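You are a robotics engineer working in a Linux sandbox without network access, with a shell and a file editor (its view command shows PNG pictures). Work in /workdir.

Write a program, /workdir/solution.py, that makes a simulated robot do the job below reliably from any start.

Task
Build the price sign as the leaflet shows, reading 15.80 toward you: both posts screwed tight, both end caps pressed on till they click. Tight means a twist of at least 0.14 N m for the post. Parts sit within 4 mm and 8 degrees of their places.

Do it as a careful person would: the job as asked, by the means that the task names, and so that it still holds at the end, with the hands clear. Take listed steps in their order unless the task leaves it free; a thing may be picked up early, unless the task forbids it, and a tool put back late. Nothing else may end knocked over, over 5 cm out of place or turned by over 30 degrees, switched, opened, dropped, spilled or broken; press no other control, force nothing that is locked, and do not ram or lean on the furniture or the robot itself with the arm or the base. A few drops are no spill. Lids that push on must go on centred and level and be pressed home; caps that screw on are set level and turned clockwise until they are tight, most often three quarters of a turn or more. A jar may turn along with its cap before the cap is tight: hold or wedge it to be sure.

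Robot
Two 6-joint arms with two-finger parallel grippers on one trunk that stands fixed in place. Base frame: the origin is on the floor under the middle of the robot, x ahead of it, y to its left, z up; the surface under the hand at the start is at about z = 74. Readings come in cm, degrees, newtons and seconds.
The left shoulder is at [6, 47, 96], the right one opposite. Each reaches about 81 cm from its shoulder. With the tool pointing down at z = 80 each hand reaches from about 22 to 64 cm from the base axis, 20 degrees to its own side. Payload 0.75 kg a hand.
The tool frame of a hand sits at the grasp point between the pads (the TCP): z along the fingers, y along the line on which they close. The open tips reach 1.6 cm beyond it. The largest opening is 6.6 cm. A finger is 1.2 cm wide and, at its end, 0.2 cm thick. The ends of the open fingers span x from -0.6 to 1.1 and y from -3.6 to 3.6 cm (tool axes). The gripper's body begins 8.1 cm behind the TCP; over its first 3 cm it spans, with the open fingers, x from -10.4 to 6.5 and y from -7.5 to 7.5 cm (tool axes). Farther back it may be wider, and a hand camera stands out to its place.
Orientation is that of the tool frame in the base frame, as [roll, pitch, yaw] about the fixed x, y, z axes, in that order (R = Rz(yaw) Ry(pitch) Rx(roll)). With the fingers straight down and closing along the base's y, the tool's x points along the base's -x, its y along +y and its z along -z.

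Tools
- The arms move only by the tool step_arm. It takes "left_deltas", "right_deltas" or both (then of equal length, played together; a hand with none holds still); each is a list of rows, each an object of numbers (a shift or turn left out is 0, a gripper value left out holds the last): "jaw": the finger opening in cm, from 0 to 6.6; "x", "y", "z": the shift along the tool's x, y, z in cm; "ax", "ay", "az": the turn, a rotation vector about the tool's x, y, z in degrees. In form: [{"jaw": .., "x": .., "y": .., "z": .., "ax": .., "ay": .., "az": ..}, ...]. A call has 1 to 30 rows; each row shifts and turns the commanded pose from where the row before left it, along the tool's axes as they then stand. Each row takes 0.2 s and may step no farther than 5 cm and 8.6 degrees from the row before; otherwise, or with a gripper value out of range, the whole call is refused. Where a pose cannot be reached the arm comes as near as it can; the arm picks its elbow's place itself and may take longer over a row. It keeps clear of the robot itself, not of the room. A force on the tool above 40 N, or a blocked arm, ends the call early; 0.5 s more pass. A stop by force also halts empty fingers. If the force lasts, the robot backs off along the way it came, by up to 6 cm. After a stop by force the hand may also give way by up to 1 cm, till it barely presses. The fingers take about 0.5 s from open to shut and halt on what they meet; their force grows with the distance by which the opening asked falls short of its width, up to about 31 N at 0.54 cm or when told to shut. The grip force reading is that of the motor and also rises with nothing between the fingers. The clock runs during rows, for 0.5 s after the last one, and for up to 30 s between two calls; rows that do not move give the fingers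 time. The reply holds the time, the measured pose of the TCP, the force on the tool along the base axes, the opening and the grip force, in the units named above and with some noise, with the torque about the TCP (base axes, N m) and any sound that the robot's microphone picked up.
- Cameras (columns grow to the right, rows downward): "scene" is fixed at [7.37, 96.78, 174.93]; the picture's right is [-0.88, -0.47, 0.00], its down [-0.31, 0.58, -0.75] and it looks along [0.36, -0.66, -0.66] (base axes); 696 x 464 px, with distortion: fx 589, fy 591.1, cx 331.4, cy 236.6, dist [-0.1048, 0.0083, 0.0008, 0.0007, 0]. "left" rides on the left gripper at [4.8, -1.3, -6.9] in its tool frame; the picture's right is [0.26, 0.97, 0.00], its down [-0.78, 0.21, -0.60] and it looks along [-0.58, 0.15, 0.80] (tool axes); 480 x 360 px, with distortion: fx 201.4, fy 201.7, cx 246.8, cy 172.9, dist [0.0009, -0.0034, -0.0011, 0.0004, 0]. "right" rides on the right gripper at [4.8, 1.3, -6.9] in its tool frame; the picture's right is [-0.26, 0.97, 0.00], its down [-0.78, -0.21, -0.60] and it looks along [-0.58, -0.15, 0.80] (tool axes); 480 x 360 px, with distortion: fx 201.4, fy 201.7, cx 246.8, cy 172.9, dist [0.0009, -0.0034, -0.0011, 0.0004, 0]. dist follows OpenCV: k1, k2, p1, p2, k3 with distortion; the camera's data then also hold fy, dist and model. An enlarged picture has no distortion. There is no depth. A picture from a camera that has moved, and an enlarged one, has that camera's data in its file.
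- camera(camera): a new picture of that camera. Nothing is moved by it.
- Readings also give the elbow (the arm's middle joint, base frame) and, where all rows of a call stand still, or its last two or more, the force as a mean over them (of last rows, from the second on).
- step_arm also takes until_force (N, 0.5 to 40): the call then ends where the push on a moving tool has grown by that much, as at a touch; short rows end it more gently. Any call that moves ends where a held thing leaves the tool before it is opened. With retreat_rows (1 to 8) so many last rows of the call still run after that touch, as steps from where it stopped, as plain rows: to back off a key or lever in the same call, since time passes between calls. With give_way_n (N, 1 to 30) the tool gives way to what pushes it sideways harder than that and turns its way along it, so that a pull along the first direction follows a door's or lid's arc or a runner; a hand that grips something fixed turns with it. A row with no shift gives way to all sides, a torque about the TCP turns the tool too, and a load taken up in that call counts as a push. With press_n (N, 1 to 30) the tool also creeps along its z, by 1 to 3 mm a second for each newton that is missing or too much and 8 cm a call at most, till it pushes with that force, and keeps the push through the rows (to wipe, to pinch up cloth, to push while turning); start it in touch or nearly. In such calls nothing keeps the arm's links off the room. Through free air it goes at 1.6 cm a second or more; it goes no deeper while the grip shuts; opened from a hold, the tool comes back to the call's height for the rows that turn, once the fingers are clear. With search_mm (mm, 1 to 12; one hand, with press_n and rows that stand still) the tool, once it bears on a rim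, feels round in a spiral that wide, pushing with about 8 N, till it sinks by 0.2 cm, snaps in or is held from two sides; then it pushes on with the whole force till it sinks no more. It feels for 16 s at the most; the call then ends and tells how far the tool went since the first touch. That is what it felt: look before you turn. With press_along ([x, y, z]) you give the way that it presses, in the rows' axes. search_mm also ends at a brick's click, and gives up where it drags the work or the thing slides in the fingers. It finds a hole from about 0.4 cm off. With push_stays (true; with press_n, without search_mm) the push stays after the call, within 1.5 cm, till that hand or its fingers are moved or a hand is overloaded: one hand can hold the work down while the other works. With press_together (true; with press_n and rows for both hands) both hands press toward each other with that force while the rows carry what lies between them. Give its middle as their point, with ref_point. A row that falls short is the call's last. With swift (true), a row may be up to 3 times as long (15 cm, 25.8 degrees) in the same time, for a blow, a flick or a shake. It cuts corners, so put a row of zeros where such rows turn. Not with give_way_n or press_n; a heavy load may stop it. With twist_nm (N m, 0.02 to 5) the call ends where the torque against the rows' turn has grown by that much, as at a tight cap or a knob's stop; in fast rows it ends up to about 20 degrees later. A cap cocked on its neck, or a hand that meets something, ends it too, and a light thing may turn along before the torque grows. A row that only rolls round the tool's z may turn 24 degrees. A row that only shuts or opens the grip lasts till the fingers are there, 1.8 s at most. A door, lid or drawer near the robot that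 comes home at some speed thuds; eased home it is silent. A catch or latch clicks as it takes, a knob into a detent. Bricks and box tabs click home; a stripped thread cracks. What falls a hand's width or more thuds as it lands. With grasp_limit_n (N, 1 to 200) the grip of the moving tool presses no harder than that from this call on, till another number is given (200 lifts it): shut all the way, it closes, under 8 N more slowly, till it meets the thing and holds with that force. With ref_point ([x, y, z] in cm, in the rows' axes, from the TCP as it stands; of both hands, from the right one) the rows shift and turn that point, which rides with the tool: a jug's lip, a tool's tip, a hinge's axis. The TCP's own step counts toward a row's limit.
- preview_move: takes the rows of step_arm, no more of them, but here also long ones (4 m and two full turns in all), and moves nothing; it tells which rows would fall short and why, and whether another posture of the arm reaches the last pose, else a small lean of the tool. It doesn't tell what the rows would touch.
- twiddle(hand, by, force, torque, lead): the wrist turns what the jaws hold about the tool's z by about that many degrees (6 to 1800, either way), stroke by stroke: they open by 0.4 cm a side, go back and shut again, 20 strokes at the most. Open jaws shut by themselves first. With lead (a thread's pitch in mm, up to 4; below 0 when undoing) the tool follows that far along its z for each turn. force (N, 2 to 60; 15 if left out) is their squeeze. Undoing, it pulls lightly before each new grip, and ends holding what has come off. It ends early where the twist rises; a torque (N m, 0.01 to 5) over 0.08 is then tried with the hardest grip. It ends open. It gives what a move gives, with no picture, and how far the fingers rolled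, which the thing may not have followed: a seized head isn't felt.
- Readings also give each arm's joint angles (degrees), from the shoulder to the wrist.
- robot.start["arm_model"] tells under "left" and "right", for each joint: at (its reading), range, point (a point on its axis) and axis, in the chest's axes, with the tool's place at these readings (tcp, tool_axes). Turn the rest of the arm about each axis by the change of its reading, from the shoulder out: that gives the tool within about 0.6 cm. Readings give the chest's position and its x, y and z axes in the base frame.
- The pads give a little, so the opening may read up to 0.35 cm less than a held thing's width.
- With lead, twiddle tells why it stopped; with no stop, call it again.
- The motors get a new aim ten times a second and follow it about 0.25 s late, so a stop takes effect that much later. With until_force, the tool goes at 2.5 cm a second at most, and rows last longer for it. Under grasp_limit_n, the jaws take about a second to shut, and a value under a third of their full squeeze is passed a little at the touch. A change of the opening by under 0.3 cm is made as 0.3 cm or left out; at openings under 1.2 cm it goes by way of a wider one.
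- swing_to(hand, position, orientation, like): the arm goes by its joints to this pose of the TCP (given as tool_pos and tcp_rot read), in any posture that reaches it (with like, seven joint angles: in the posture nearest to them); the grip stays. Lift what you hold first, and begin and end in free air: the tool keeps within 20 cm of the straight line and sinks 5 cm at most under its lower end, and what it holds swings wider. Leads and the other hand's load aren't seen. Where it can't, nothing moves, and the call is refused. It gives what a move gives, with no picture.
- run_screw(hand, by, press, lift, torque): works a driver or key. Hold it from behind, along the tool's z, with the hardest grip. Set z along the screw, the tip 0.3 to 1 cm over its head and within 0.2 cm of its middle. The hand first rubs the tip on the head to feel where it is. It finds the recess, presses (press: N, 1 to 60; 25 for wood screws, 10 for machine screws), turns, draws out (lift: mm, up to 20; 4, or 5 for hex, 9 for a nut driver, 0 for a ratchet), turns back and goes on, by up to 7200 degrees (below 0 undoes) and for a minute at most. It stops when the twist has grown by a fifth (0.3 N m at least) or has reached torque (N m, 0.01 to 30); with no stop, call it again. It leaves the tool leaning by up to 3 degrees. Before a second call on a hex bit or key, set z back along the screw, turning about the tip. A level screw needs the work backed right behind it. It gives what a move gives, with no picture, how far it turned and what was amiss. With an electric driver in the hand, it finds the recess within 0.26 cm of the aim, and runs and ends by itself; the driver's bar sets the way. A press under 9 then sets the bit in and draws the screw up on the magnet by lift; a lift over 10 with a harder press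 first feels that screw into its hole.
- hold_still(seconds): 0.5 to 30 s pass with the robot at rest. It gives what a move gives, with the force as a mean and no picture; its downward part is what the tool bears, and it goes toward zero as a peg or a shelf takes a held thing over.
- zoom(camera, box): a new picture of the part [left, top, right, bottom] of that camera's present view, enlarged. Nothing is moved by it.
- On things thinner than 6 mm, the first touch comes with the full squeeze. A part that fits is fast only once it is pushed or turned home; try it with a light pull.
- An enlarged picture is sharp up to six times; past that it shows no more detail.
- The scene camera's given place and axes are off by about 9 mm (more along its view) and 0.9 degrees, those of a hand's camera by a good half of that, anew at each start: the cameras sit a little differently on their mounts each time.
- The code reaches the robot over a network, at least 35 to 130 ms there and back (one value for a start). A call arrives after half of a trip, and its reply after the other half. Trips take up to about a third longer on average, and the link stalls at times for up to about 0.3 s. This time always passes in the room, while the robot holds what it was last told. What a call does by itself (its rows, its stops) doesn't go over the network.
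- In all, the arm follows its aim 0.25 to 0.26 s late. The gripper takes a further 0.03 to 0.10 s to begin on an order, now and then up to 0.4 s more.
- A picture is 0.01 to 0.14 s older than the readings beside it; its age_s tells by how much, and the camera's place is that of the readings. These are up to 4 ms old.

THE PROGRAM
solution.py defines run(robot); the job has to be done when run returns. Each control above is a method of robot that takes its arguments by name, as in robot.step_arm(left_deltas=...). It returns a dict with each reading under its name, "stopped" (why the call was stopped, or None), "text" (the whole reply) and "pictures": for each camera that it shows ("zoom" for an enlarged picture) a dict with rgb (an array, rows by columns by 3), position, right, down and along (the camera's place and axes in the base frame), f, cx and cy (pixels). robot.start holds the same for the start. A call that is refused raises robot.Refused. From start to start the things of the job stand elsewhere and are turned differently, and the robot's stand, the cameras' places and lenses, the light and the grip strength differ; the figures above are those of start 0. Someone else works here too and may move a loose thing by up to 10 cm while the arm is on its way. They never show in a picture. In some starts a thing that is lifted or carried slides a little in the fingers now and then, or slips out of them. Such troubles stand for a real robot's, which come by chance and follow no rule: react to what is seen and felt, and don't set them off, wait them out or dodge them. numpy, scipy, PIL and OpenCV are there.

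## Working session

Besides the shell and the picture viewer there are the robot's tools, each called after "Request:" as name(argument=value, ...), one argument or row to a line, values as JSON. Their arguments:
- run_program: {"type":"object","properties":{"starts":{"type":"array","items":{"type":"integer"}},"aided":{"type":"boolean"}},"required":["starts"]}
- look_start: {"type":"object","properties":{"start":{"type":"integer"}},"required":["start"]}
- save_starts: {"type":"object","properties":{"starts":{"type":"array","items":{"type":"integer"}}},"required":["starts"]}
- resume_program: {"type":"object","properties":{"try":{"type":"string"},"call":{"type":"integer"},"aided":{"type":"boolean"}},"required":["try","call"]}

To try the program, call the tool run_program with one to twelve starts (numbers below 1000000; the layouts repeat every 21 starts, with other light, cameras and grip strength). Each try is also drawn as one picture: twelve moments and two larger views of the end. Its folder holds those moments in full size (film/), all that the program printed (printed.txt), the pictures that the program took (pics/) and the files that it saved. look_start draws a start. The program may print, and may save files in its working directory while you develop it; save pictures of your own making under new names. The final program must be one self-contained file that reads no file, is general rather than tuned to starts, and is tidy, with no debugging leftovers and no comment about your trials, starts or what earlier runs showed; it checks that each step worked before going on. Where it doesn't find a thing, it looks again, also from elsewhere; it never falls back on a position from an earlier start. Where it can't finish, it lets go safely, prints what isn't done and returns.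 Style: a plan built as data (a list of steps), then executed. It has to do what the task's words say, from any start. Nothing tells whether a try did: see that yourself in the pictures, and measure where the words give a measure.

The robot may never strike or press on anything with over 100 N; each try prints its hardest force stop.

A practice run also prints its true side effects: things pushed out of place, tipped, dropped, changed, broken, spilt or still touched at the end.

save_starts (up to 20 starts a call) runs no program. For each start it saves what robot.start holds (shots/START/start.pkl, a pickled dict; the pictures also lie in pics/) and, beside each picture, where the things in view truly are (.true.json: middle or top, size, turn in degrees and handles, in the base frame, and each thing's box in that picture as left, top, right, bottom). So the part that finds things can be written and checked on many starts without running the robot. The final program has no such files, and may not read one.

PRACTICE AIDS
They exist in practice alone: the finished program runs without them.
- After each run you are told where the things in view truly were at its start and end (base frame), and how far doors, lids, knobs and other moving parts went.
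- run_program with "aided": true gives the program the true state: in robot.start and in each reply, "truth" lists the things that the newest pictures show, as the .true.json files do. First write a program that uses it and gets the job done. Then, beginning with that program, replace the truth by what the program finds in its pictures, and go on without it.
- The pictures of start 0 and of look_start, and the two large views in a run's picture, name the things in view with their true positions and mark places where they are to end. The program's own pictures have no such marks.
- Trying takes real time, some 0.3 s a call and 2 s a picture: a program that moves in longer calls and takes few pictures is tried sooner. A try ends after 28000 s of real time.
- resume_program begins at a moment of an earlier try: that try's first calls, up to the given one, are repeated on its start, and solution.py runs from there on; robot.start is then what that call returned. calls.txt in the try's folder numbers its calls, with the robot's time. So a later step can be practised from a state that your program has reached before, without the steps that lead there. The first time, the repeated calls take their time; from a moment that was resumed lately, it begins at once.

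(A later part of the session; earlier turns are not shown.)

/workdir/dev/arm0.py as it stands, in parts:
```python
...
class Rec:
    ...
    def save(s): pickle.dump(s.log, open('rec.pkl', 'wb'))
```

```bash
cd /workdir; cat src/j_skills.py
```

```text
from i_find import *
import contextlib
# ---------------------------------------------------------------- handling the parts

Place = namedtuple('Place', 'parent T depth rest', defaults=[0.0])
PECKS = 0.17 * np.array([(0, 0), (0, 0), (-1, 0), (1, 0), (0, 0), (0, -1), (0, 1), (-1.7, 0), (1.7, 0)])
IN_HAND, NUDGED = slack((0.1, 0.01, 0.1), (0.2, 1.5, 0.2)), slack(0.05, 0.2) * ON_TABLE
FACE_ON = slack((0.5, 0, 0.5), (0, 3, 0))  # errors in the card's pose that only a view of its face reveals


class Lost(Trouble):
    """A part is not where it was believed to be."""

    def __init__(self, part):
        super().__init__(f'the {part.name} is not where it was')
        self.part = part


class Handler(Surveyor):
    """Picks parts up, puts them down and seats them."""

    def calibrate(self, arm):
        """Shows an arm's camera its own fingers, and known things from several sides."""
        self.park(self.other(arm))
        landmarks = sorted((body for body in (self.base, self.rack, self.frame, self.rail, self.stand) if body in self.things),
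                           key=lambda body: np.linalg.norm(body.middle - arm.chain.shoulder))[:3]
        taken = []
        for body, distance in zip(itertools.cycle(landmarks), (34, 28, 24, 22, 22, 22)):
            q, lean, _ = self.vantages(arm, body.middle, distance)
            if not len(q):
                continue
            novelty = np.linalg.norm((q[:, None] - taken) * (1, 1, 1, 0.7, 0.7, 0.5), axis=2).min(1) if taken else -np.abs(q[:, 5])
            taken.append(q[np.argmax(novelty - lean)])
            self.go(arm, taken[-1], OPEN)
            if len(taken) == 1:
                for jaw in (4.0, OPEN):
                    arm.grip(jaw)
                    fit(self.belief, self.picture(arm.camera, apply(arm.tool.world, TIP), 2 + jaw / 4, False), arm.tips, [])
            self.look(arm.camera)
            arm.margin = max(arm.margin - 1, 2)
        if len(taken) < 2:
            raise Trouble(f'the {arm.side} arm finds no place to look from')
        arm.margin = 0.0

    def confirm(self, view, part, spread, axes=None):
        """Finds a part in a view, allowing for ever larger shifts; returns how well it then agrees.

        A part that the view would hardly show is taken to agree.
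        """
        before, best, kept = self.belief.save(), -1.0, None
        for k, needed in ((1, 0.0), (4, 0.55), (12, 0.68)):
            self.belief.restore(before)
            self.belief.loosen(part, k * spread, axes)
            marks = [mark for body, mark in self.take_in(view).items() if body is part or part is self.base and body.rides_on(part)]
            mark = np.mean(marks) if marks else float(kept is None)
            if kept is None or mark > max(best + 0.1, needed):
                best, kept = mark, self.belief.save()
            if best > 0.8:
                break
        self.belief.restore(kept)
        return best

    @staticmethod
    def doubt(part):
        """Gives up a part that shows poorly as lost, unless it has been found anew just where it showed so before."""
        if np.linalg.norm(part.middle - part.doubted) > 1:
            part.doubted = part.middle
            raise Lost(part)

    def check_lying(self, arm, part, point=None, radius=0.0):
        view = self.picture(arm.camera, point, radius)
        spread = slack(0.1, 1.0) * ON_TABLE if part.parent is None else slack(0.02, 0.4)
        mark = self.confirm(view, part, spread, pose(part.middle))
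        if mark < 0.15:
            raise Lost(part)
        if mark < 0.45:
            self.doubt(part)
        if point is None and part in (self.base, self.frame, self.rail, *self.posts):
            self.check_ends(view, part)

    def check_ends(self, view, part):
        """Looks for a part's ends, since its sides still fit when it has been pushed along its length."""
        def ends_in(view):
            edges = Edges(view, part, self.things, 3.0, 3000)
            log('      ends', part.name, view.camera.name, (edges.crosswise & edges.outer).sum(), edges.agreement(edges.crosswise))
            return edges.agreement(edges.crosswise)

        marks = [ends_in(view)]
        if (marks[0] or 0) < 0.6:
            view = self.picture(self.scene, part.middle, 0.55 * part.shape.span + 3)
            self.take_in(view)
            marks.append(ends_in(view))
        if max((mark for mark in marks if mark is not None), default=1) < 0.35:
            self.doubt(part)

    def check_held(self, arm, point=None, radius=0.0, least=0.35):
        part = arm.held
        if arm.slipped:
            raise Trouble(f'the {part.name} has slipped from the fingers')
        if self.confirm(self.picture(arm.camera, point, radius), part, IN_HAND, arm.tool.world) < least:
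            raise Trouble(f'the {part.name} has shifted in the fingers')

    def reach(self, part, move):
        """Brings the open fingers round a part."""
        arm = move.arm

        def tool(back):
            return part.world @ move.tool @ pose(back * move.away)

        self.park(self.other(arm))
        self.go(arm, arm.solve(tool(BACK_OFF)), move.opening)
        self.check_lying(arm, part)
        arm.glide(tool(1.8))
        self.check_lying(arm, part, tool(0)[:3, 3], 5)
        arm.glide(tool(0))
        arm.settle(tool(0), 0.12, 0.12)

    def pick(self, part, move):
        """Takes a part and lifts it."""
        arm = move.arm
        if arm.held is part:
            return
        self.reach(part, move)
        skew = apart(move.tool, move.square)[1]
        wedged = skew > 1 and part.parent is not None
        arm.grip(0, grasp_limit_n=8 if wedged else 200)
        log('   jaw', arm.jaw, move.width, 'lean', angle(arm.tool.world[:3, 2], -Z), 'skew', skew, 'q', arm.q.round(), 'at', move.tool[:3, 3])
        if not -0.45 < arm.jaw - move.width < 0.25 + skew / 20:
            self.withdraw(arm, move.opening)
            raise Lost(part)
        arm.held, arm.grip_width, arm.troubles, part.carried = part, min(arm.jaw, move.width), 0, True
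        seat, rack = part.world, part.parent
        self.belief.attach(part, arm.tool)
        part.T = part.T @ move.tool @ inv(move.square)
        self.belief.loosen(part, slack((0.03 + skew / 100, 0.3, 0.03 + skew / 100), (4, 0.5 + skew / 10, 4)), arm.tool.world)
        self.belief.constrain(part, arm.tool, arm.tool.world @ inv(move.square), arm.tool.world,
                              slack((np.inf, 0.03, np.inf), (0.5, np.inf, 0.5)))
        if not wedged:
            arm.glide(pose(RISE * Z) @ arm.tool.world)
        elif not self.ease_out(arm):
            part.T, arm.grip_width = inv(arm.tool.world) @ seat, arm.jaw
            self.let_go(arm, seat, rack, slack((0.2, 0.2, 0.03), 1))
            raise Trouble(f'the {part.name} sticks in its slot')
        self.check_held(arm)

    @staticmethod
    def ease_out(arm):
        """Draws a part that is pinched askew out of its slot; if it jams, lowers it again and returns False.

        Such a pinch pries the part's foot against the slot's wall. A firm grip would jam it there, and a light one
        would lose it as it swings free. So the grip is light until the part is nearly out and leans as far as the
        slot then allows; the arm braces itself against the prying as the grip gets firm.
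        """
        start, lean = arm.tool.world, arm.held.world[:3, 2] * (1, 1, 0)
        foot = (arm.held.at[2] - arm.tool.at[2]) * Z
        prying = 9 * np.clip((np.linalg.norm(lean) - 0.1) / 0.12, 0, 1)

        def moved():
            return arm.tool.at - start[:3, 3]

        def lift(height):
            with contextlib.suppress(Trouble):
                arm.nudge(pose(height * Z + np.clip(2.5 * (height - 0.9), 0.25, 2.85) * lean) @ start)
            log('      ease', moved(), arm.jaw, arm.force)

        def brace(force, **grip):
            with contextlib.suppress(Trouble):
                arm.send([arm.aim + arm.yielding(force, foot)], **grip)

        brace(prying / 3 * Z)
        for _ in range(20):
            if moved()[2] > 1.22 and moved() @ lean > 0.95 * lean @ lean - 0.02:
                break
            lift(np.clip(moved()[2] + 0.3, 0.8, 1.36))
        brace(-prying * unit(lean), jaw=0, grasp_limit_n=200)
        arm.grip(0, grasp_limit_n=200)
        brace(prying * Z)
        for k in range(25):
            if moved()[2] > RISE:
                return True
            if k > 3 and arm.jaw > arm.grip_width + 0.28:
                arm.grip(0, grasp_limit_n=8)
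                arm.anchor()
                arm.settle(start, 0.2, 0.2, 8)
                return False
            lift(moved()[2] + 0.8)
        raise Trouble(f'the {arm.held.name} does not come clear of its slot')

    def withdraw(self, arm, opening):
        """Opens the fingers and draws them back, or straight up where that leaves more room."""
        arm.grip(min(opening, OPEN))
        ways = [way for way in (arm.tool.world @ pose(-BACK_OFF * Z), pose(BACK_OFF * Z) @ arm.tool.world)
                if joint_room(arm.line(way)).min() > -4]
        if ways:
            arm.glide(max(ways, key=lambda way: min(self.clearance(arm, arm.line(way), arm.jaw, hand=arm.outline).min(), 0)))

    def let_go(self, arm, T, parent, spread):
        """Leaves the held part, which is to come to rest at T, and looks at it."""
        part, arm.held = arm.held, None
        self.belief.attach(part, parent)
        self.belief.loosen(part, slack(0.3, 3))
        self.belief.constrain(part, parent, T, pose(part.middle), spread)
        self.withdraw(arm, arm.grip_width + GAP + 0.2)
        self.check_lying(arm, part)

    def bring_over(self, arm, goal, height):
        """Takes the held part to so high over its goal, which is a function; returns the tool's pose by height."""
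        def above(h):
            return pose(h * Z) @ goal() @ inv(arm.held.T)

        if joint_room(arm.solve(np.array([above(RISE), above(0)]))).min() < -3:
            raise Trouble(f'the {arm.held.name} cannot be brought there as it is held')
        self.go(arm, arm.solve(above(RISE + 0.5)))
        self.check_held(arm)
        arm.glide(above(height))
        return above

    def recover(self, trouble):
        """After trouble: sees what the hands still hold, and gets them clear of what they may touch.

        A part that keeps giving trouble is set down to be taken anew, but not the card, which would fall flat.
        """
        if isinstance(trouble, Lost):
            self.lose(trouble.part)
        for arm in self.arms:
            arm.anchor()
            if arm.held is not None:
                arm.grip(0, grasp_limit_n=200)
            if arm.slipped:
                self.lose(arm.held)
                self.withdraw(arm, arm.grip_width + GAP)
            elif self.clearance(arm, arm.q, arm.jaw, self.load_of(arm))[0] < 1:
                if arm.held is None:
                    self.withdraw(arm, arm.jaw + 1)
                elif joint_room(arm.line(pose(RISE * Z) @ arm.tool.world)).min() > -4:
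                    arm.glide(pose(RISE * Z) @ arm.tool.world)
            arm.troubles += 1
            if arm.held not in (None, self.card) and arm.troubles > 2:
                self.set_down(arm)

    def put(self, arm, spot):
        """Sets the held part down on the table."""
        above = self.bring_over(arm, lambda: spot, 1.0)
        self.check_held(arm)
        arm.glide(above(0.3))
        arm.settle(above(0.3), 0.2, 0.3)
        arm.glide(above(-0.3))
        spot = pose((arm.held.middle - apply(spot, arm.held.shape.middle)) * (1, 1, 0)) @ spot
        self.let_go(arm, spot, None, slack((0.3, 0.3, 0.005), (0.05, 0.05, 5)))

    def set_down(self, arm):
        """Lowers what a hand holds onto a free spot until it touches, and leaves it there to be found anew."""
        part, start = arm.held, grasps_now(self, arm.held)
        spots, passing, _ = free_spots(self, part, [], 300)
        for spot in spots[np.argsort(passing + np.linalg.norm(spots[:, :3, 3] - part.at, axis=1) / 20)]:
            move = best_move(self, part.kind, start, grasps_at(self, part, spot))
            T = spot @ move.spin @ inv(part.T)
            if move.cost < 8 and joint_room(arm.solve(np.array([T, pose(7 * Z) @ T]))).min() > 0:
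                self.go(arm, arm.solve(pose(7 * Z) @ T))
                arm.sink(T, 6)
                self.lose(part)
                return self.withdraw(arm, OPEN)
        raise Trouble(f'there is no room to set the {part.name} down')

    def stand_clear(self):
        """Empties the hands and takes them away from the table."""
        for arm in self.arms:
            if arm.held is not None:
                self.set_down(arm)
        for arm in self.arms:
            self.park(arm)

    def watch(self, arm, place):
        """Has the other hand's camera look from the side at where the held part meets its place."""
        helper, part, goal = self.other(arm), arm.held, place.parent.world @ place.T
        along = goal[:3, 0] * np.sign(goal[:3, 0] @ (helper.chain.shoulder - goal[:3, 3]))
        point = goal[:3, 3] + place.depth * Z + max(part.shape.high[0] - 2.5, 0) * along
        q, _, sights = self.vantages(helper, point, 19)
        if not len(q):
            return
        costs = 50 * np.abs(sights @ along) - angle(sights, -Z).clip(0, 70) + self.random.uniform(0, 15, len(q))
        costs[self.clearance(helper, q, OPEN) < 2.5] = np.inf
        if np.isfinite(costs.min()):
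            self.go(helper, q[costs.argmin()], OPEN)
            self.belief.loosen(arm.tool, slack(0.12, 0.3))
            self.belief.loosen(place.parent, slack(0.04, 0.1) * ON_TABLE)
            if part is self.card:
                self.belief.loosen(part, FACE_ON, part.world @ pose(CARD.middle))
            self.look(helper.camera)
            self.confirm(self.picture(helper.camera, point, 6), part, IN_HAND, arm.tool.world)
            log('   watched from', sights[costs.argmin()], 'tool play', twist(arm.tool.T) * [1, 1, 1, 57, 57, 57])
            self.park(helper)

    def lower(self, arm, place, spin):
        """Guides the held part into its place; where it catches, it is lifted, looked at anew and tried a little aside."""
        part = arm.held

        def goal():
            return place.parent.world @ place.T @ spin

        above = self.bring_over(arm, goal, place.depth + 1.0)
        mouth, span = goal()[:3, 3] + place.depth * Z, part.shape.span
        for k, peck in enumerate(PECKS):
            aside = pose(place.parent.world[:3, :2] @ peck)
            if not peck.any():
                self.confirm(self.picture(arm.camera), self.base, NUDGED)
                if k or part is self.card:
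                    self.watch(arm, place)
                self.look(self.scene, mouth, 5 + span / 2)
                self.check_held(arm, mouth, 4 + span / 4)
                arm.settle(above(place.depth + 0.7), 0.1, 0.25, 2)
            self.check_held(arm, mouth, 4 + span / 4)
            arm.settle(aside @ above(place.depth + 0.3), 0.06, 0.2, 4)
            arm.sink(aside @ above(place.rest - 0.1), 6)
            self.check_held(arm, least=0)
            height = part.at[2] - goal()[2, 3]
            log('   at', twist(inv(place.parent.world @ place.T) @ part.world @ inv(spin)) * [1, 1, 1, 57, 57, 57], arm.force)
            if height < max(place.rest + 0.28, place.depth - 0.9):
                return
            arm.glide(pose((place.depth + 0.9 - height) * Z) @ arm.tool.world)
        raise Trouble(f'the {part.name} does not go into its place')


# ---------------------------------------------------------------- drawing the base within reach

WORK = pose((36, 3.5, TABLE)) @ turn(Z, -90)
FRICTION, FRICTION_RADIUS, STUD_OPENING = 20.0, 10.0, 1.9
ASKEW = 1 + (STUD_X / FRICTION_RADIUS) ** 2  # how much more readily a stud yields across the base than along it


def towed(T, stud, shift):
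    """The poses through which the base slides when one of its studs is drawn along a straight line."""
    poses, count = [T], int(np.linalg.norm(shift) / 0.7) + 1
    for _ in range(count):
        along, across = (shift @ poses[-1][:3, :2]) / (1, ASKEW) / count
        half = turn(Z, np.degrees(stud[0] * across / FRICTION_RADIUS ** 2) / 2)
        poses.append(poses[-1] @ half @ pose((along, across, 0)) @ half)
    return poses


def towing_force(T, shift):
    """The force on a stud that makes it move along a shift, with the base at T."""
    way = T[:3, :2] @ (shift @ T[:3, :2] / (1, ASKEW))
    return FRICTION * way / np.sqrt(way @ shift)


def stud_grips(point, way):
    """Tool poses that pinch a stud at a point so that a pad, and not friction, draws it that way; and their costs."""
    off, flip, slope, tilt = np.array(list(itertools.product((0, -12, 12, -24, 24), (0, 180), (0, -12, 12, -24, 24),
                                                             range(-50, 60, 10))), float).T
    R = turn(Z, np.degrees(np.arctan2(way[1], way[0])) + off + flip - 90) @ turn(X, slope) @ turn(Y, tilt) @ DOWN
    lift = 0.15 + 1.0 * np.abs(R[:, 2, 1]) + 0.55 * np.abs(R[:, 2, 0])
    tips = point + lift[:, None] * Z + 0.5 * R[:, :3, 2] * (1, 1, 0)
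    riding_up = (-R[:, :3, 1] @ unit(way) * R[:, 2, 1]).clip(0)
    return pose(tips) @ R @ pose(-TIP), (off / 16) ** 2 + (slope / 13) ** 2 + (tilt / 35) ** 2 + 5 * riding_up


def next_pull(cell, base, failed):
    """The pull on a stud that takes the base nearest to where the work is done: arm, stud, tool pose and shift."""
    table, goal = cell.table, apply(WORK, STUDS)
    room = np.minimum(table.from_outlines(cell.outlines(base)), table.from_edge)
    least = min(1.5, table.at(room, apply(base.world, BASE.skin)).min())

    def miss(T):
        return np.linalg.norm(apply(T, STUDS) - goal) + 0.25 * max(apart(T, WORK)[1] - 25, 0)

    options = []
    for (stud, target), swerve, share in itertools.product(zip(STUDS, goal), (0, -20, 20, -45, 45), (1, 0.75, 0.5, 0.3, 0.15)):
        shift = apply(turn(Z, swerve), target - apply(base.world, stud))
        shift *= share * min(1, 14 / np.linalg.norm(shift))
        poses = towed(base.world, stud, shift)
        if miss(poses[-1]) < miss(base.world) - 0.3 and min(table.at(room, apply(T, BASE.skin)).min() for T in poses) >= least:
            options.append((miss(poses[-1]), stud, shift))
    best = (np.inf, None)
    for left, stud, shift in sorted(options, key=lambda option: option[0]):
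        tools, costs = stud_grips(apply(base.world, stud), towing_force(base.world, shift))
        path = np.array([pose(s * shift) @ tools for s in np.linspace(0, 1, 6)] + [tools @ pose(-BACK_OFF * Z)])
        for arm in cell.arms if left < best[0] else ():
            q = arm.solve(path)
            room_left = joint_room(q).min(0)
            outward = unit(shift) @ unit((tools[0, :3, 3] - arm.chain.shoulder) * (1, 1, 0))
            effort = 5 * max(outward + 0.3, 0) + 5 * failed.count((arm, stud[0]))
            total = np.where(room_left > 0, left + effort + 1.5 * costs + 6 / (room_left.clip(0) + 1.5) + 6 * (45 / q[0, :, 2]) ** 2, np.inf)
            for k in np.argsort(total)[:25]:
                if total[k] < best[0] and cell.clearance(arm, q[:, k], STUD_OPENING, skip=[base, *cell.other(arm).bodies]).min() > 0.6:
                    best = (total[k], (arm, stud, tools[k], shift))
    if best[1] is None:
        raise Trouble('no way is found to draw the base nearer')
    return best[1]
```

```bash
cd /workdir; cat src/k_job.py
```

```text
from j_skills import *
# ---------------------------------------------------------------- the job

PRICE, PITCH = '15.80', 0.125
Step = namedtuple('Step', 'title action arguments', defaults=[()])


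class Builder(Handler):
    """The steps of the job."""

    def lane(self):
        """The part of the table over which the base has yet to slide, and where the sign is built."""
        return [np.vstack([apply(T, BASE.skin) for T in (self.base.world, WORK)])]

    def in_lane(self, part):
        P = apply(part.world, part.shape.skin)
        return self.holder(part) or part.parent is None and self.table.at(self.table.from_outlines(self.lane()), P).min() < berth(P)

    def stage(self, part, end, clear):
        """Moves a part over the table until one move takes it to one of the grasps end; returns that move."""
        for _ in range(6):
            start = grasps_now(self, part)
            if start is None:
                self.pick(part, tight_move(self, part))
                continue
            direct, in_way = best_move(self, part.kind, start, end), clear and self.in_lane(part)
            if direct.cost < 8 and not in_way:
                return direct
            cost, spot, move = best_stop(self, part, start, end, self.lane() if clear else [])
            if direct.cost <= cost and np.isfinite(direct.cost) and not in_way:
                return direct
            if move is None:
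                break
            self.pick(part, move)
            self.put(move.arm, spot @ move.spin)
        raise Trouble(f'no way is found to bring the {part.name} to its place')

    def make_ready(self, part, T, urgency):
        """Clears a part out of the base's lane, to where it can be taken to the pose T on the base.

        A part that is hemmed in waits for a later, more urgent round, as there may be more room by then.
        """
        if part.ready or urgency + bool(self.in_lane(part)) < 2 and grasps_now(self, part) is None:
            return
        self.stage(part, fitting_grasps(self, part, WORK @ T, crowded=False), True)
        part.ready = True

    def haul(self, arm, stud, shift):
        """Draws a pinched stud along, bearing down ever more if the fingertips ride up; returns how far it went."""
        start, gripped, weight = self.base.world, arm.tool.world, 7.0
        aims = arm.aims_for(arm.paced(arm.straight(pose(shift) @ gripped), 0.4))
        aims, shares = np.array(4 * aims[:1] + aims), np.minimum(np.arange(1, len(aims) + 5) / 5, 1)
        with contextlib.suppress(Trouble):
            for some in np.array_split(np.arange(len(aims)), len(aims) // 6 + 1):
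                moved = apply(arm.tool.world, TIP) - apply(gripped, TIP)
                weight = np.clip(weight + 15 * moved[2], 3, 16)
                force = towing_force(towed(start, stud, moved * (1, 1, 0))[-1], shift)
                log('   drag', moved, weight, arm.force, arm.jaw)
                if 0.45 < arm.jaw < 1.3:
                    arm.send([aims[k] + arm.yielding(shares[k] * force - weight * Z) for k in some])
        moved = (apply(arm.tool.world, TIP) - apply(gripped, TIP)) * (1, 1, 0)
        return moved if arm.jaw > 0.45 else unit(moved) * max(np.linalg.norm(moved) - 2.5, 0)

    def pull(self, arm, stud, tool, shift):
        """Pinches a stud, draws the base by it and looks where the base has got to."""
        base = self.base
        tool = inv(base.world) @ tool
        self.park(self.other(arm))
        self.go(arm, arm.solve(base.world @ tool @ pose(-BACK_OFF * Z)), STUD_OPENING)
        self.check_lying(arm, base)
        arm.glide(base.world @ tool @ pose(-1.8 * Z))
        self.check_lying(arm, base, apply(base.world, stud), 6)
        arm.glide(base.world @ tool)
        arm.settle(base.world @ tool, 0.15, 0.1)
        arm.grip(0)
        log('   grip y', arm.tool.world[:3, 1], 'z', arm.tool.world[:3, 2], 'q', arm.q.round())
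        base.T = towed(base.world, stud, self.haul(arm, stud, shift))[-1]
        self.belief.loosen(base, slack(0.3, 2.0) * ON_TABLE)
        arm.anchor()
        self.withdraw(arm, STUD_OPENING)
        predicted = base.world  # dev
        self.confirm(self.picture(self.scene, base.middle, 20), base, slack(0.3, 2.0) * ON_TABLE)
        self.check_lying(arm, base)
        log('  pull', arm.side, stud[0], shift, 'pred err', twist(inv(predicted) @ base.world) * [1, 1, 1, 57, 57, 57], base.at, heading(base.world))

    def draw_base(self):
        failed = []
        for pulls in range(14):
            distance, turned = apart(self.base.world, WORK)
            if distance < 2 + pulls / 6 and turned < 3 + pulls / 3:
                return
            before, (arm, stud, tool, shift) = self.base.world, next_pull(self, self.base, failed)
            self.pull(arm, stud, tool, shift)
            failed = failed + [(arm, stud[0])] if apart(before, self.base.world)[0] < 0.5 else []
        raise Trouble('the base could not be drawn within reach')

    def seat(self, part, place):
        """Fetches a part and lowers it into its place; returns the arm and the pose that the part has there."""
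        move = self.stage(part, fitting_grasps(self, part, place.parent.world @ place.T), False)
        self.pick(part, move)
        part.seats[place.parent] = place.T
        self.lower(move.arm, place, move.spin)
        return move.arm, place.T @ move.spin

    @staticmethod
    def sits(part, place):
        return (part.parent is place.parent and np.linalg.norm(part.T[:3, 3] - place.T[:3, 3]) < 0.3 + place.rest
                and angle(part.T[:3, 2], Z) < 5)

    def insert(self, part, place):
        if not self.sits(part, place):
            arm, T = self.seat(part, place)
            self.let_go(arm, place.parent.world @ T, place.parent, slack((0.1, 0.05, 0.03 + place.rest), (1, 0.2, 0.3)))
            log('   sits', twist(inv(T) @ part.T) * [1, 1, 1, 57, 57, 57])
        if not self.sits(part, place):
            raise Trouble(f'the {part.name} does not sit in its place')

    def stroke(self, arm, post, squeeze, count, resisted):
        """Grips a post on its stud and turns it by up to count times 30 degrees; returns whether it resisted."""
        arm.grip(0, grasp_limit_n=squeeze)
        rise, twists = post.T[2, 3] - BASE_TOP, [0.0, 0.0]
        while len(twists) < count + 2 and arm.jaw > 2 and not (rise < 0.12 and min(twists[-2:]) > resisted):
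            reply = arm.step([{'az': 15, 'z': PITCH / 24}] * 2)
            twists.append(reply[arm.side + '_torque'][2])
            rise -= PITCH / 12
        log('   stroke h %.2f' % (post.T[2, 3] - BASE_TOP), arm.jaw, twists[2:], arm.q[5].round(), arm.force)
        arm.grip(3.6, grasp_limit_n=200)
        post.T = pose((BASE_TOP + max(rise, 0) - post.T[2, 3]) * Z) @ post.T
        return min(twists[-2:]) > resisted

    def wind_back(self, arm, post):
        """Centres the open fingers on a post with the wrist wound back; returns how high the post stands."""
        arm.anchor()
        q = arm.solve(pose(post.at + 7.6 * Z) @ turn(Z, np.arange(0, 360, 5.0)) @ DOWN)
        q = q[np.abs(q[:, 5] - 155 * arm.chain.sign).argmin()]
        arm.follow([q])
        view = self.picture(arm.camera)
        self.confirm(view, self.base, 2 * NUDGED)
        if self.confirm(view, post, slack((0, 0, 0.1))) < 0.35:
            raise Lost(post)
        arm.settle(pose(post.at + 7.6 * Z, arm.frames(q)[2][:3, :3]), 0.1, 0.2)
        return post.T[2, 3] - BASE_TOP

    def set_on_stud(self, post, place):
        """Leaves an open hand round the top of a post that stands on its stud; returns the arm."""
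        if self.sits(post, place):
            grasps = fitting_grasps(self, post, post.world)
            move = best_move(self, post.kind, grasps, grasps)
            self.reach(post, move)
            return move.arm
        arm, T = self.seat(post, place)
        seat, arm.held = place.parent.world @ T, None
        self.belief.attach(post, place.parent)
        self.belief.loosen(post, slack(0.3, 3))
        self.belief.constrain(post, place.parent, seat, seat, slack((0.02, 0.02, np.inf), (0.3, 0.3, np.inf)))
        arm.grip(3.6)
        return arm

    def screw(self, post, place):
        """Turns a post on its stud until it is down and the fingers slip on it in a firm grip."""
        arm, snug = self.set_on_stud(post, place), False
        tests = itertools.chain([(25, 4, 0.23), (200, 4, 0.21), (200, 4, 0.19)], itertools.repeat((200, 4, 0.17)))
        for _ in range(14):
            height = self.wind_back(arm, post)
            if snug and height < 0.15 and self.stroke(arm, post, *next(tests)):
                arm.anchor()
                return self.withdraw(arm, 3.6)
            snug = snug and height < 0.15 or self.stroke(arm, post, 15, 10, 0.16) or height < 0.06
        raise Trouble(f'the {post.name} does not come tight')

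    def press_on(self, cap, place):
        """Sets a cap on its pin and presses on it with the shut fingertips until it clicks."""
        self.insert(cap, place)

        def over(height, rolls=0.0):
            return pose(cap.at + (CAP.high[2] + height) * Z) @ turn(Z, rolls) @ DOWN @ pose(-TIP)

        options = []
        for arm in self.arms:
            rolls = np.arange(0, 360, 15.0)
            q = arm.solve(over(BACK_OFF, rolls))
            good = (joint_room(q) > 3) & (joint_room(arm.solve(over(0, rolls))) > 3)
            options += zip(np.linalg.norm((q[good] - arm.q) * SWAY, axis=1) - q[good, 2], itertools.repeat(arm), rolls[good])
        if not options:
            raise Trouble(f'the {cap.name} is out of reach')
        _, arm, roll = min(options, key=lambda option: option[0])
        self.park(self.other(arm))
        self.go(arm, arm.solve(over(BACK_OFF, roll)), 3.0)
        arm.glide(over(1.5, roll))
        self.check_lying(arm, cap, cap.middle, 5)
        arm.grip(0)
        arm.settle(over(0.6, roll), 0.08, 0.2)
        arm.sink(over(-0.8, roll), 32)
        arm.glide(over(BACK_OFF, roll))
        if sum(arm.clicks for arm in self.arms) <= self.caps.index(cap):
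            raise Trouble(f'the {cap.name} did not click')

    def confront(self, part):
        """Brings a hand's camera to look at a part of the sign from as far in front as it can; returns the camera."""
        return self.visit(part.middle, 26, lambda sights: 2 * angle(sights, self.base.world[:3, 1]))

    def crown(self, card, place):
        """Seats the card and measures it from in front, since it may have come to rest on one end of its slot."""
        self.insert(card, place)
        camera = self.confront(card)
        if camera is None:
            return
        self.belief.loosen(card, FACE_ON, card.world @ pose(CARD.middle))
        self.look(camera)
        marks = self.look(camera, card.middle, 11)
        log('   front', twist(inv(place.T) @ card.T) * [1, 1, 1, 57, 57, 57], [marks.get(body) for body in self.bodies_of(card)], unit(card.middle - camera.at))
        if max(marks.get(body, 0) for body in self.bodies_of(card)) < 0.5 or not self.sits(card, place):
            raise Trouble('the card is not seen to be down in its slot')

    def review(self, jobs):
        """Makes sure that every part is still in its place, from close by where the scene camera leaves a doubt."""
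        self.stand_clear()
        marks = self.look(self.scene, self.frame.middle, 22)
        for part, place in jobs:
            mark = marks.get(part, 1)
            if mark < 0.3 and (camera := self.confront(part)):
                mark = self.confirm(self.picture(camera), part, slack(0.02, 0.1))
            if mark < 0.3 or not self.sits(part, place):
                raise Trouble(f'the {part.name} is not seen in its place')
        self.stand_clear()

    def plan(self):
        base, frame = self.base, self.frame
        posts = [(part, Place(base, pose(stud), 1.1, 0.5)) for part, stud in zip(self.posts, STUDS)]
        framing = frame, Place(base, pose((BASE_TOP + POST_TOP) * Z), 1.6)
        tiles = [(self.tiles[sign], Place(frame, pose((x, 0, BEAM_TOP)), 1.4)) for sign, x in zip(PRICE, SLOT_X)]
        railing = self.rail, Place(frame, pose(UPRIGHT_TOP * Z), 2.6)
        caps = [(part, Place(frame, pose((s * PIN_X, 0, UPRIGHT_TOP + RAIL_TOP)), 1.2, 0.27)) for part, s in zip(self.caps, (-1, 1))]
        offer = self.card, Place(frame, pose((UPRIGHT_TOP + RAIL_TOP) * Z), 1.4)
        loose = [(part, place.T if place.parent is base else framing[1].T @ place.T) for part, place in [*caps, *posts, framing, railing]]
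        readying = [[Step(f'lay the {part.name} ready', self.make_ready, (part, T, urgency)) for part, T in loose] for urgency in range(3)]
        return [Step('find the large things', self.sight_table),
                *(Step(f'calibrate the {arm.side} arm', self.calibrate, (arm,)) for arm in self.arms),
                Step('find all parts', self.take_stock),
                Step('read the tiles', self.read_tiles),
                *readying[0],
                *readying[1],
                Step('draw the base within reach', self.draw_base),
                *readying[2],
                *(Step(f'screw the {job[0].name} tight', self.screw, job) for job in posts),
                *(Step(f'seat the {job[0].name}', self.insert, job) for job in [framing, *tiles, railing]),
                *(Step(f'press the {job[0].name} on', self.press_on, job) for job in caps),
                Step('seat the card', self.crown, offer),
                Step('check the finished sign', self.review, ([*posts, framing, *tiles, railing, *caps, offer],))]

    def attempt(self, step, tries=10, search=True):
        """Carries out a step, anew after any trouble and a search for what is missing; returns whether it worked."""
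        last = None
        for _ in range(tries):
            try:
                if last is not None:
                    self.recover(last)
                if last is not None and search:
                    self.survey()
                step.action(*step.arguments)
                return True
            except (Trouble, self.robot.Refused, ValueError) as trouble:
                print(f'Trying to {step.title}: {trouble}')
                log('!! TROUBLE', step.title, ':', str(trouble)[:200])
                last = trouble
        return False


def run(robot):
    builder = Builder(robot)
    plan = builder.plan()
    done = list(itertools.takewhile(builder.attempt, plan))
    if len(done) == len(plan):
        print('The sign is built.')
    else:
        print('Not done:', '; '.join(dict.fromkeys(step.title for step in plan[len(done):])))
        builder.attempt(Step('let go and stand clear', builder.stand_clear), 4, search=False)
```

```bash
cd /workdir; cat src/f_arm.py; sed -n 150,256p src/g_cell.py
```

```text
from e_vision import *
# ---------------------------------------------------------------- moving an arm

PLAY = slack(0.08, 0.25)
COMPLIANCE = np.array([0.37, 0.21, 0.105, 2.3, 0.42, 6.0])  # of the joints, in degrees per N m


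def camera_pose(picture):
    axes = np.c_[picture['right'], picture['down'], picture['along']]
    return pose(picture['position'], Rotation.from_matrix(axes).as_matrix())


class Arm:
    """One arm: its nodes in the belief, its readings and its motion."""

    def __init__(self, robot, belief, side):
        self.robot, self.belief, self.side, self.chain = robot, belief, side, Chain(side)
        self.mount = belief.add(Node('shoulder', pose(self.chain.shoulder)), slack(0.3, 0.25))
        self.linkage = belief.add(Linkage(self.chain, self.mount), [1.3] * 6 + [0, 0.06, 0.1, 0, 0.3, 0])
        self.tool = belief.add(Node('tool', shape=PALM, parent=self.linkage), PLAY)
        self.fingers = [Node('finger', shape=finger_shape(s, FINGER), parent=self.tool) for s in (-1, 1)]
        self.tips = [Node('tip', shape=finger_shape(s, FINGER[-2:]), parent=self.tool) for s in (-1, 1)]
        self.limbs = [Node('limb', shape=LIMB), Node('limb', shape=LIMB), Node('pedestal', self.mount.T, PEDESTAL)]
        self.bodies = [self.tool, *self.fingers, *self.limbs]
        self.outline = exact_hand(self.chain.sign)
        self.held = self.measured = None
        self.clicks = self.troubles = self.grip_width = 0
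        self.margin = 5.0  # how far the hand may be from where it is believed to be
        self.read(robot.start)
        self.aim = self.q
        mounting = inv(self.measured) @ camera_pose(robot.start['pictures'][side])
        self.camera = belief.add(Node(side, mounting, parent=self.tool), slack(0.5, 0.5))

    def read(self, reply):
        R = Rotation.from_euler('xyz', reply[self.side + '_tcp_rot'], degrees=True).as_matrix()
        T = pose(reply[self.side + '_tool_pos'], R)
        if self.measured is not None:
            distance, turned = apart(self.measured, T)
            kept = np.exp(-distance / 25 - turned / 60)
            self.tool.T = untwist(kept * twist(self.tool.T))
            self.belief.fade(self.tool, kept)
            self.belief.loosen(self.tool, PLAY * np.sqrt(1 - kept ** 2))
        rounded, exact = np.delete(reply[self.side + '_joint angles'], 2), self.chain.solve(T)
        self.measured, self.q = T, exact if np.abs(exact - rounded).max() < 1 else rounded
        self.jaw, self.force = reply[self.side + '_gripper_width'], np.array(reply[self.side + '_ft_force'])
        self.linkage.read(self.q)
        for s, finger, tip in zip((-1, 1), self.fingers, self.tips):
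            finger.T = tip.T = pose(s * self.jaw / 2 * Y)
        upper, fore = self.frames(self.q)[:2]
        self.limbs[0].T, self.limbs[1].T = upper @ aligning(Z, UPPER_ARM), fore

    @property
    def slipped(self):
        """Whether the fingers have closed past the part that they are believed to hold."""
        return self.held is not None and self.jaw < self.grip_width - 0.3

    def frames(self, q):
        """Where the upper arm, the forearm and the tool truly are at these readings."""
        upper, fore, _, tool = self.chain.frames(q + self.linkage.error_at(q))
        mount = self.mount.T @ pose(-self.chain.shoulder)
        return mount @ upper, mount @ fore, mount @ tool @ self.tool.T

    def solve(self, T):
        """The readings at which the tool truly has this pose."""
        q = self.chain.solve(pose(self.chain.shoulder) @ inv(self.mount.T) @ T @ inv(self.tool.T))
        return q - self.linkage.error_at(q)

    def lags(self, q):
        """By how much the command has to lead a joint against gravity and friction: going down, and going up."""
        loads = self.chain.loads(q)
        sag = -(loads + (0, 3.5, 0, 0, 0, 0)) * (0, 0.11, 0.09, 0, 0.1, 0)
        friction = (0.14, 0.19, 0.2, 0.13, 0.18, 0.15) + np.abs(loads) * (0, 0.105, 0.055, 0, 0, 0)
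        return np.array([sag - friction, sag + friction])

    def rows(self, aims):
        rows, A = [], self.chain.tool(self.aim)
        for B in self.chain.tool(np.array(aims)):
            distance, turned = apart(A, B)
            count = int(max(distance / 4.8, turned / 8.4)) + 1
            for C in between(A, B, np.arange(1, count + 1) / count):
                v = twist(inv(A) @ C)
                rows.append(dict(zip(('x', 'y', 'z', 'ax', 'ay', 'az'), map(float, np.r_[v[:3], np.degrees(v[3:])]))))
                A = C
        return rows

    def call(self, control, **arguments):
        reply = getattr(self.robot, control)(**arguments)
        self.read(reply)
        self.clicks += any(line.startswith('heard') and ('snap' in line or 'click' in line) for line in reply['text'].splitlines())
        return reply

    def step(self, rows, **options):
        return self.call('step_arm', **{self.side + '_deltas': rows}, **options)

    def send(self, aims, jaw=None, **options):
        rows = self.rows(aims)
        if jaw is not None:
            rows[0]['jaw'] = float(jaw)
        for i in range(0, len(rows), 30):
            some = rows[i:i + 30]
            forecast = self.robot.preview_move(**{self.side + '_deltas': some})['text'] if len(rows) > 8 else ''
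            stopped = forecast if 'fall short' in forecast else self.step(some, **options)['stopped']
            if stopped:
                self.anchor()
                raise Trouble(f'the {self.side} arm was stopped: {stopped}')
        self.aim = aims[-1]

    def anchor(self):
        """Gives the arm an absolute command where it stands, so that later rows start from a known pose."""
        self.aim = self.q + self.lags(self.q).mean(0)
        T = self.chain.tool(self.aim)
        self.call('swing_to', hand=self.side, position=T[:3, 3].tolist(), like=np.insert(self.aim, 2, 0).tolist(),
                  orientation=Rotation.from_matrix(T[:3, :3]).as_euler('xyz', degrees=True).tolist())

    def aims_for(self, path):
        aims, lag = [], self.aim - self.q
        for before, q in zip([self.q, *path], path):
            down, up = self.lags(q)
            lag = np.where(q - before > 0.01, up, np.where(q - before < -0.01, down, lag))
            aims.append(q + lag)
        return aims

    def paced(self, waypoints, pace):
        """A path through joint waypoints in steps of at most pace cm, slower at both ends."""
        fine = np.vstack([np.linspace(a, b, 20, endpoint=False) for a, b in zip([self.q, *waypoints], waypoints)]
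                         + [waypoints[-1]])
        T = self.chain.tool(fine)
        D = inv(T[:-1]) @ T[1:]
        turned = np.degrees(np.arccos(np.clip((np.trace(D, axis1=1, axis2=2) - 2) / 2, -1, 1)))
        cost = np.max([np.linalg.norm(D[:, :3, 3], axis=1) / pace, turned / 6.5, np.abs(np.diff(fine, axis=0)).max(1) / 8], 0)
        clock = np.r_[0, np.cumsum(cost + 1e-9)]
        count = int(clock[-1]) + 2
        speed = np.minimum(np.minimum(np.arange(1, count + 1), np.arange(count, 0, -1)), 2.0)
        ticks = np.cumsum(speed) / speed.sum() * clock[-1]
        return np.stack([np.interp(ticks, clock, column) for column in fine.T], 1)

    def follow(self, waypoints, pace=3.5, jaw=None):
        aims = self.aims_for(self.paced(waypoints, pace))
        self.send(aims + aims[-1:], jaw)

    def line(self, T):
        """Joint waypoints along a straight line of the tool."""
        start = self.tool.world
        distance, turned = apart(start, T)
        count = int(max(distance / 1.5, turned / 6)) + 1
        return self.solve(between(start, T, np.arange(1, count + 1) / count))

    def straight(self, T):
        waypoints = self.line(T)
        if joint_room(waypoints).min() < -4 or np.abs(np.diff([self.q, *waypoints], axis=0)).max() > 40:
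            raise Trouble(f'the {self.side} arm cannot go straight there')
        return waypoints

    def glide(self, T):
        self.follow(self.straight(T), 1.2)

    def nudge(self, T, gain=0.85):
        """One correction toward a nearby pose, with the friction of joints that turn back partly taken up."""
        miss, (down, up) = self.solve(T) - self.q, self.lags(self.q)
        if not np.abs(miss).max() < 15:
            raise Trouble(f'the {self.side} arm cannot reach that pose')
        lag = np.clip(self.aim - self.q, down - 0.8, up + 0.8)
        middle, half = (up + down) / 2, (up - down) / 2 * (0.5, 0.75, 0.3, 0.5, 0.5, 0.5)
        dead = np.array([0.05, 0.06, 0.06, 0.12, 0.12, 0.15])
        lag = np.where(miss > dead, np.maximum(lag, middle + half), np.where(miss < -dead, np.minimum(lag, middle - half), lag))
        self.send([self.q + lag + gain * miss])

    def yielding(self, force, offset=0.0):
        """By how much the command has to lead the joints for the tool to push with a force, so far off the TCP."""
        screws = np.degrees(self.chain.screws(self.q))
        return COMPLIANCE * ((screws[:3].T + np.cross(screws[3:].T, self.measured[:3, 3] + offset)) @ force) / 100

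    def sink(self, T, most):
        """Lowers the tool to T, pushing ever harder with up to most N while it is held up; ends at a click.

        The push is commanded joint by joint, since a command below the tool would also shove it sideways.
        """
        per_newton, clicks, force, moved = self.yielding(-Z), self.clicks, 0.0, np.inf
        for _ in range(30):
            height = self.tool.at[2] - T[2, 3]
            if height < 0.03 or self.clicks > clicks or moved < 0.1 and force > most or np.linalg.norm(self.force) > 34:
                break
            if moved < 0.1 or force > 8:
                self.send([self.aim + 2.5 * per_newton])
            else:
                self.nudge(pose(max(height - 0.35, -0.1) * Z) @ T, 1.0)
            moved = T[2, 3] + height - self.tool.at[2]
            force = (self.aim - self.q - self.lags(self.q)[1])[1] / per_newton[1]
            if most > 8: log('      sink', self.tool.at - T[:3, 3], '%.1f' % force, self.force, self.clicks)
        self.anchor()

    def settle(self, T, within=0.07, height=0.15, tries=5):
        for _ in range(tries):
            miss = T[:3, 3] - self.tool.at
            if np.hypot(*miss[:2]) < within and abs(miss[2]) < height and apart(T, self.tool.world)[1] < 7 * within:
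                break
            self.nudge(T)

    def grip(self, jaw, **options):
        self.step([{'jaw': float(jaw)}], **options)
            log('   DOUBT', agreement(marks), agreement(second))
            if agreement(second) > max(agreement(marks) + 0.15, 0.65):
                return second
            self.belief.restore(kept)
        return marks

    def look(self, camera, point=None, radius=0.0):
        return self.take_in(self.picture(camera, point, radius))

    def clearance(self, arm, q, jaw, load=None, skip=(), tips=1.0, hand=ROOMY_HAND):
        """For each posture, the least gap of the arm (and of load, points in the tool's frame) to anything.

        The gaps of the fingers' ends, which have to come close, count tips times.
        """
        q = np.atleast_2d(q)
        _, fore, tool = arm.frames(q)
        if load is not None:
            hand = np.vstack([hand, np.c_[load, np.tile((0.2, 0), (len(load), 1))]])
        limb = np.linspace(6, 30, 7)[:, None] * Z
        P = np.concatenate([points @ T[:, :3, :3].transpose(0, 2, 1) + T[:, None, :3, 3]
                            for T, points in ((tool, hand_spheres(jaw, hand)[..., :3]), (fore, limb))], 1)
        radii = np.r_[hand[:, 3], np.full(len(limb), 4.0)] + arm.margin
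        weights = np.r_[np.where(hand[:, 2] > -2, tips, 1.0), np.ones(len(limb))]
        floor = TABLE + max((max(body.shape.high[2], 7.0) for body in self.missing), default=0.0)
        gaps = ((P[..., 2] - radii - floor) * weights).min(1)
        low, high = (P - radii[:, None]).min(1) - 3, (P + radii[:, None]).max(1) + 3
        for body in self.things + self.other(arm).bodies + [arm.limbs[2], self.trunk, self.platform]:
            if body.rides_on(arm.tool) or any(body.rides_on(node) for node in skip):
                continue
            W, shape = body.world, body.shape
            corners = apply(W, shape.box)
            near = np.flatnonzero((low < corners.max(0)).all(1) & (high > corners.min(0)).all(1))
            local = apply(inv(W), P[near])
            i, j = np.nonzero((np.abs(local - shape.middle) - (shape.high - shape.middle)).max(2) < radii + 3)
            if len(i):
                np.minimum.at(gaps, near[i], (shape.distance(local[i, j]) - radii[j]) * weights[j])
        return np.minimum(gaps, 3.0)

    def load_of(self, arm):
        if arm.held is None:
            return None
        return apply(inv(arm.tool.world) @ arm.held.world, arm.held.shape.skin)

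    def route(self, arm, goal, jaw):
        """Joint waypoints to a posture that keep clear of everything."""
        load = self.load_of(arm)
        ends = np.array([arm.q, goal])
        least = np.minimum(self.clearance(arm, ends, jaw, load) - 0.25, 1.5)
        mixed = [arm.q + (goal - arm.q) * share for share in (0, 0.5, 1)]
        stops = [q + (0, -up, bend, 0, 0, 0) for q in mixed for up, bend in ((6, 0), (14, 0), (25, 10), (45, 30))]
        stops += [mixed[k % 3] + (0, -25, 15, 0, 0, 0) + self.random.normal(size=6) * (20, 15, 20, 30, 25, 50) for k in range(40)]
        stops = np.clip(stops, LEAST, MOST)
        straight = arm.solve(np.array([moved for T in arm.frames(ends)[2] for h in (3, 7)
                                       for moved in (pose(h * Z) @ T, T @ pose(-h * Z))]))
        stops = np.vstack([ends, straight[joint_room(straight) > -3], stops[self.clearance(arm, stops, jaw, load) > 2]])
        for steepness in (0.15, 0.03):
            def free(qs):
                away = np.linalg.norm((qs[:, None] - ends) * SWAY, axis=2)
                return (self.clearance(arm, qs, jaw, load) > np.minimum((least + steepness * away).min(1), 1.5)).all()

            if way := shortest_way(stops, free):
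                return stops[way[1:]]
        raise Trouble(f'the {arm.side} arm finds no free way')

    def go(self, arm, goal, jaw=None):
        """Takes an arm to a posture; jaw is the opening to take on the way."""
        waypoints = self.route(arm, goal, arm.jaw if jaw is None else max(arm.jaw, jaw))
        if arm.held is not None:
            arm.step([{}])  # for a fresh reading of the grip
        if arm.slipped:
            raise Trouble(f'the {arm.held.name} has slipped from the fingers')
        arm.follow(waypoints, 3.5 if arm.held is None else 2.5, jaw)

    def park(self, arm, choice=0):
        if np.abs(arm.q - self.rests[arm][choice]).max() > 5:
            self.go(arm, self.rests[arm][choice])

    def vantages(self, arm, point, distance):
        """Postures from which an arm's camera has a free view of a point, the tool's lean and the line of sight."""
        out = point - arm.chain.shoulder
        lean, side, roll = np.array(list(itertools.product(range(-10, 70, 10), (-20, 0, 20), range(0, 360, 30))), float).T
        R = turn(Z, np.degrees(np.arctan2(out[1], out[0]))) @ turn(Y, -lean) @ turn(X, side) @ turn(Z, roll) @ DOWN
        eye = R @ arm.camera.T
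        sight = distance * eye[:, :3, :3] @ SIGHT
        q = arm.solve(pose(point - eye[:, :3, 3] - sight) @ R)
        good = joint_room(q) > 4
        for body in self.things:
            back = inv(body.world)
            good &= ~(np.abs(body.shape.first_hit(apply(back, point), -sight @ back[:3, :3].T) * distance - 13) < 10)
        good[good] = self.clearance(arm, q[good], OPEN, skip=self.other(arm).bodies) > 2
        return q[good], np.hypot(lean, side)[good], unit(sight[good])

    def visit(self, point, distance, drawback=lambda sights: 0):
        """Brings a free hand's camera to look at a point, along a line with little drawback; returns the camera."""
        for farther in (1, 1.5):
            options = []
            for arm in self.arms:
                if arm.held is None:
                    q, lean, sights = self.vantages(arm, point, farther * distance)
                    costs = drawback(sights) + 0.5 * lean + 0.15 * np.abs(q - arm.q).max(1) + self.random.uniform(0, 8, len(q))
                    options += zip(costs, itertools.repeat(arm), q)
            if options:
                _, arm, q = min(options, key=lambda option: option[0])
                self.park(self.other(arm))
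                self.go(arm, q, OPEN)
                return arm.camera
        return None
```

```bash
cd /workdir; grep -n "def lose" -A28 src/i_find.py src/g_cell.py; grep -n "Lost(" src/*.py; cat dev/build.py; ls runs/080_start1026 runs/080_start1026/pics | head -30; ls runs/080_start1026/pics | tail -8
```

```text
src/i_find.py:147:    def lose(self, node):
src/i_find.py-148-        """Gives a thing up as missing; it keeps the pose in which it was last believed to be."""
src/i_find.py-149-        if self.holder(node):
src/i_find.py-150-            self.holder(node).held = None
src/i_find.py-151-        self.belief.pin(node, node.world, None, slack())
src/i_find.py-152-        self.set_missing(node, True)
src/i_find.py-153-
src/i_find.py-154-    def pieces(self, node):
src/i_find.py-155-        return [(body.shape, inv(node.world) @ body.world) for body in self.everything if body.rides_on(node)]
src/i_find.py-156-
src/i_find.py-157-    def guesses(self, node, view):
src/i_find.py-158-        """Where a view suggests that a thing lies on the table."""
src/i_find.py-159-        shape, loose = node.shape, isinstance(node, Part)
src/i_find.py-160-        hidden = np.zeros_like(view.blind)
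src/i_find.py-161-        for body in self.things:
src/i_find.py-162-            if view.shows(body) and not (shape is TILE and body is self.rack):
src/i_find.py-163-                covered = view.paint(np.zeros_like(hidden), EASEL if body is self.leaflet else body.shape, body.world, 0.3)
src/i_find.py-164-                hidden |= covered * (view.colour_map('black') > 0.3) if body is self.base and node.carried else covered
src/i_find.py-165-        pieces = [piece for piece in self.pieces(node) if piece[0] not in (STUD, SPIGOT)]
src/i_find.py-166-        yaws = np.arange(*((0, 360) if loose else (-168, -10)), 6 if shape.span > 15 else 15)
src/i_find.py-167-        margin = -1 if node is self.leaflet else 0.5 if shape.span > 12 else 2
src/i_find.py-168-        farthest = np.inf if node is self.leaflet else 85
src/i_find.py-169-        return sightings(view, hidden, lambda P: (self.table.at(self.table.from_edge, P) > margin) & (P[..., 0] < farthest), pieces,
src/i_find.py-170-                         node.kind.rests if loose else [np.eye(4)], yaws)
src/i_find.py-171-
src/i_find.py-172-    def overlaps(self, node, T):
src/i_find.py-173-        """Whether a thing at T would reach well into a known one, or the stand would be within the rack."""
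src/i_find.py-174-        if node is self.stand and (np.abs(apply(inv(self.rack.world), T[:3, 3])) < RACK.high + 1).all():
src/i_find.py-175-            return True
src/j_skills.py:11:class Lost(Trouble):
src/j_skills.py:68:            raise Lost(part)
src/j_skills.py:75:            raise Lost(part)
src/j_skills.py:130:            raise Lost(part)
src/k_job.py:140:            raise Lost(post)
"""src/*.py -> one tidy file"""
import ast, glob, re, sys
out=[]
for f in sorted(glob.glob('/workdir/src/[a-k]_*.py')):
    L=[l for l in open(f).read().rstrip('\n').split('\n')]
    if not f.endswith('a_geometry.py'):
        while L[0].startswith(('from ','import ')): L.pop(0)
        L=['','']+L
    out+=[l for l in L if not re.match(r'\s*(if [^:]*: )?log\(',l) and not l.rstrip().endswith('# dev')]
s='\n'.join(out)+'\n'
s=s.replace('import itertools\n','import contextlib\nimport functools\nimport itertools\n',1)
s=s.replace('from scipy.spatial.transform','from scipy.optimize import linear_sum_assignment\nfrom scipy.sparse.csgraph import shortest_path\nfrom scipy.spatial import ConvexHull\nfrom scipy.spatial.transform',1)
s=re.sub(r'\n{4,}','\n\n\n',s)
ast.parse(s); assert 'log(' not in s
open(sys.argv[1] if len(sys.argv)>1 else '/workdir/solution.py','w').write(s)
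print(len(s.split('\n')),'lines; longest',max(map(len,s.split('\n'))))
runs/080_start1026:
calls.txt
film
film.png
pics
printed.txt
solution.py

runs/080_start1026/pics:
000_left.json
000_left.png
000_right.json
000_right.png
000_scene.json
000_scene.png
008_zoom.json
008_zoom.png
009_zoom.json
009_zoom.png
011_zoom.json
011_zoom.png
012_zoom.json
012_zoom.png
013_zoom.json
013_zoom.png
014_zoom.json
014_zoom.png
016_zoom.json
016_zoom.png
017_zoom.json
974_zoom.json
974_zoom.png
976_zoom.json
976_zoom.png
990_zoom.json
990_zoom.png
993_zoom.json
993_zoom.png
```

```bash
cd /workdir; python3 - <<'E'
from PIL import Image
import glob,re,json,os
ims=[]
for s in (1026,1028,1032):
    fs=sorted(glob.glob(f'runs/080_start{s}/pics/*.png'),key=lambda f:int(os.path.basename(f).split('_')[0]))
    print(s,[os.path.basename(f) for f in fs[-5:]])
    ims.append([Image.open(f).convert('RGB') for f in fs[-3:]])
W=Image.new('RGB',(3*480,3*360))
for i,r in enumerate(ims):
    for j,im in enumerate(r):
        im.thumbnail((480,360)); W.paste(im,(j*480,i*360))
W.save('/tmp/m.png')
E
```

```text
1026 ['1182_zoom.png', '1185_zoom.png', '1188_zoom.png', '1189_zoom.png', '1192_zoom.png']
1028 ['1302_zoom.png', '1305_zoom.png', '1308_zoom.png', '1309_zoom.png', '1313_zoom.png']
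1032 ['1302_zoom.png', '1305_zoom.png', '1311_zoom.png', '1312_zoom.png', '1315_zoom.png']
```

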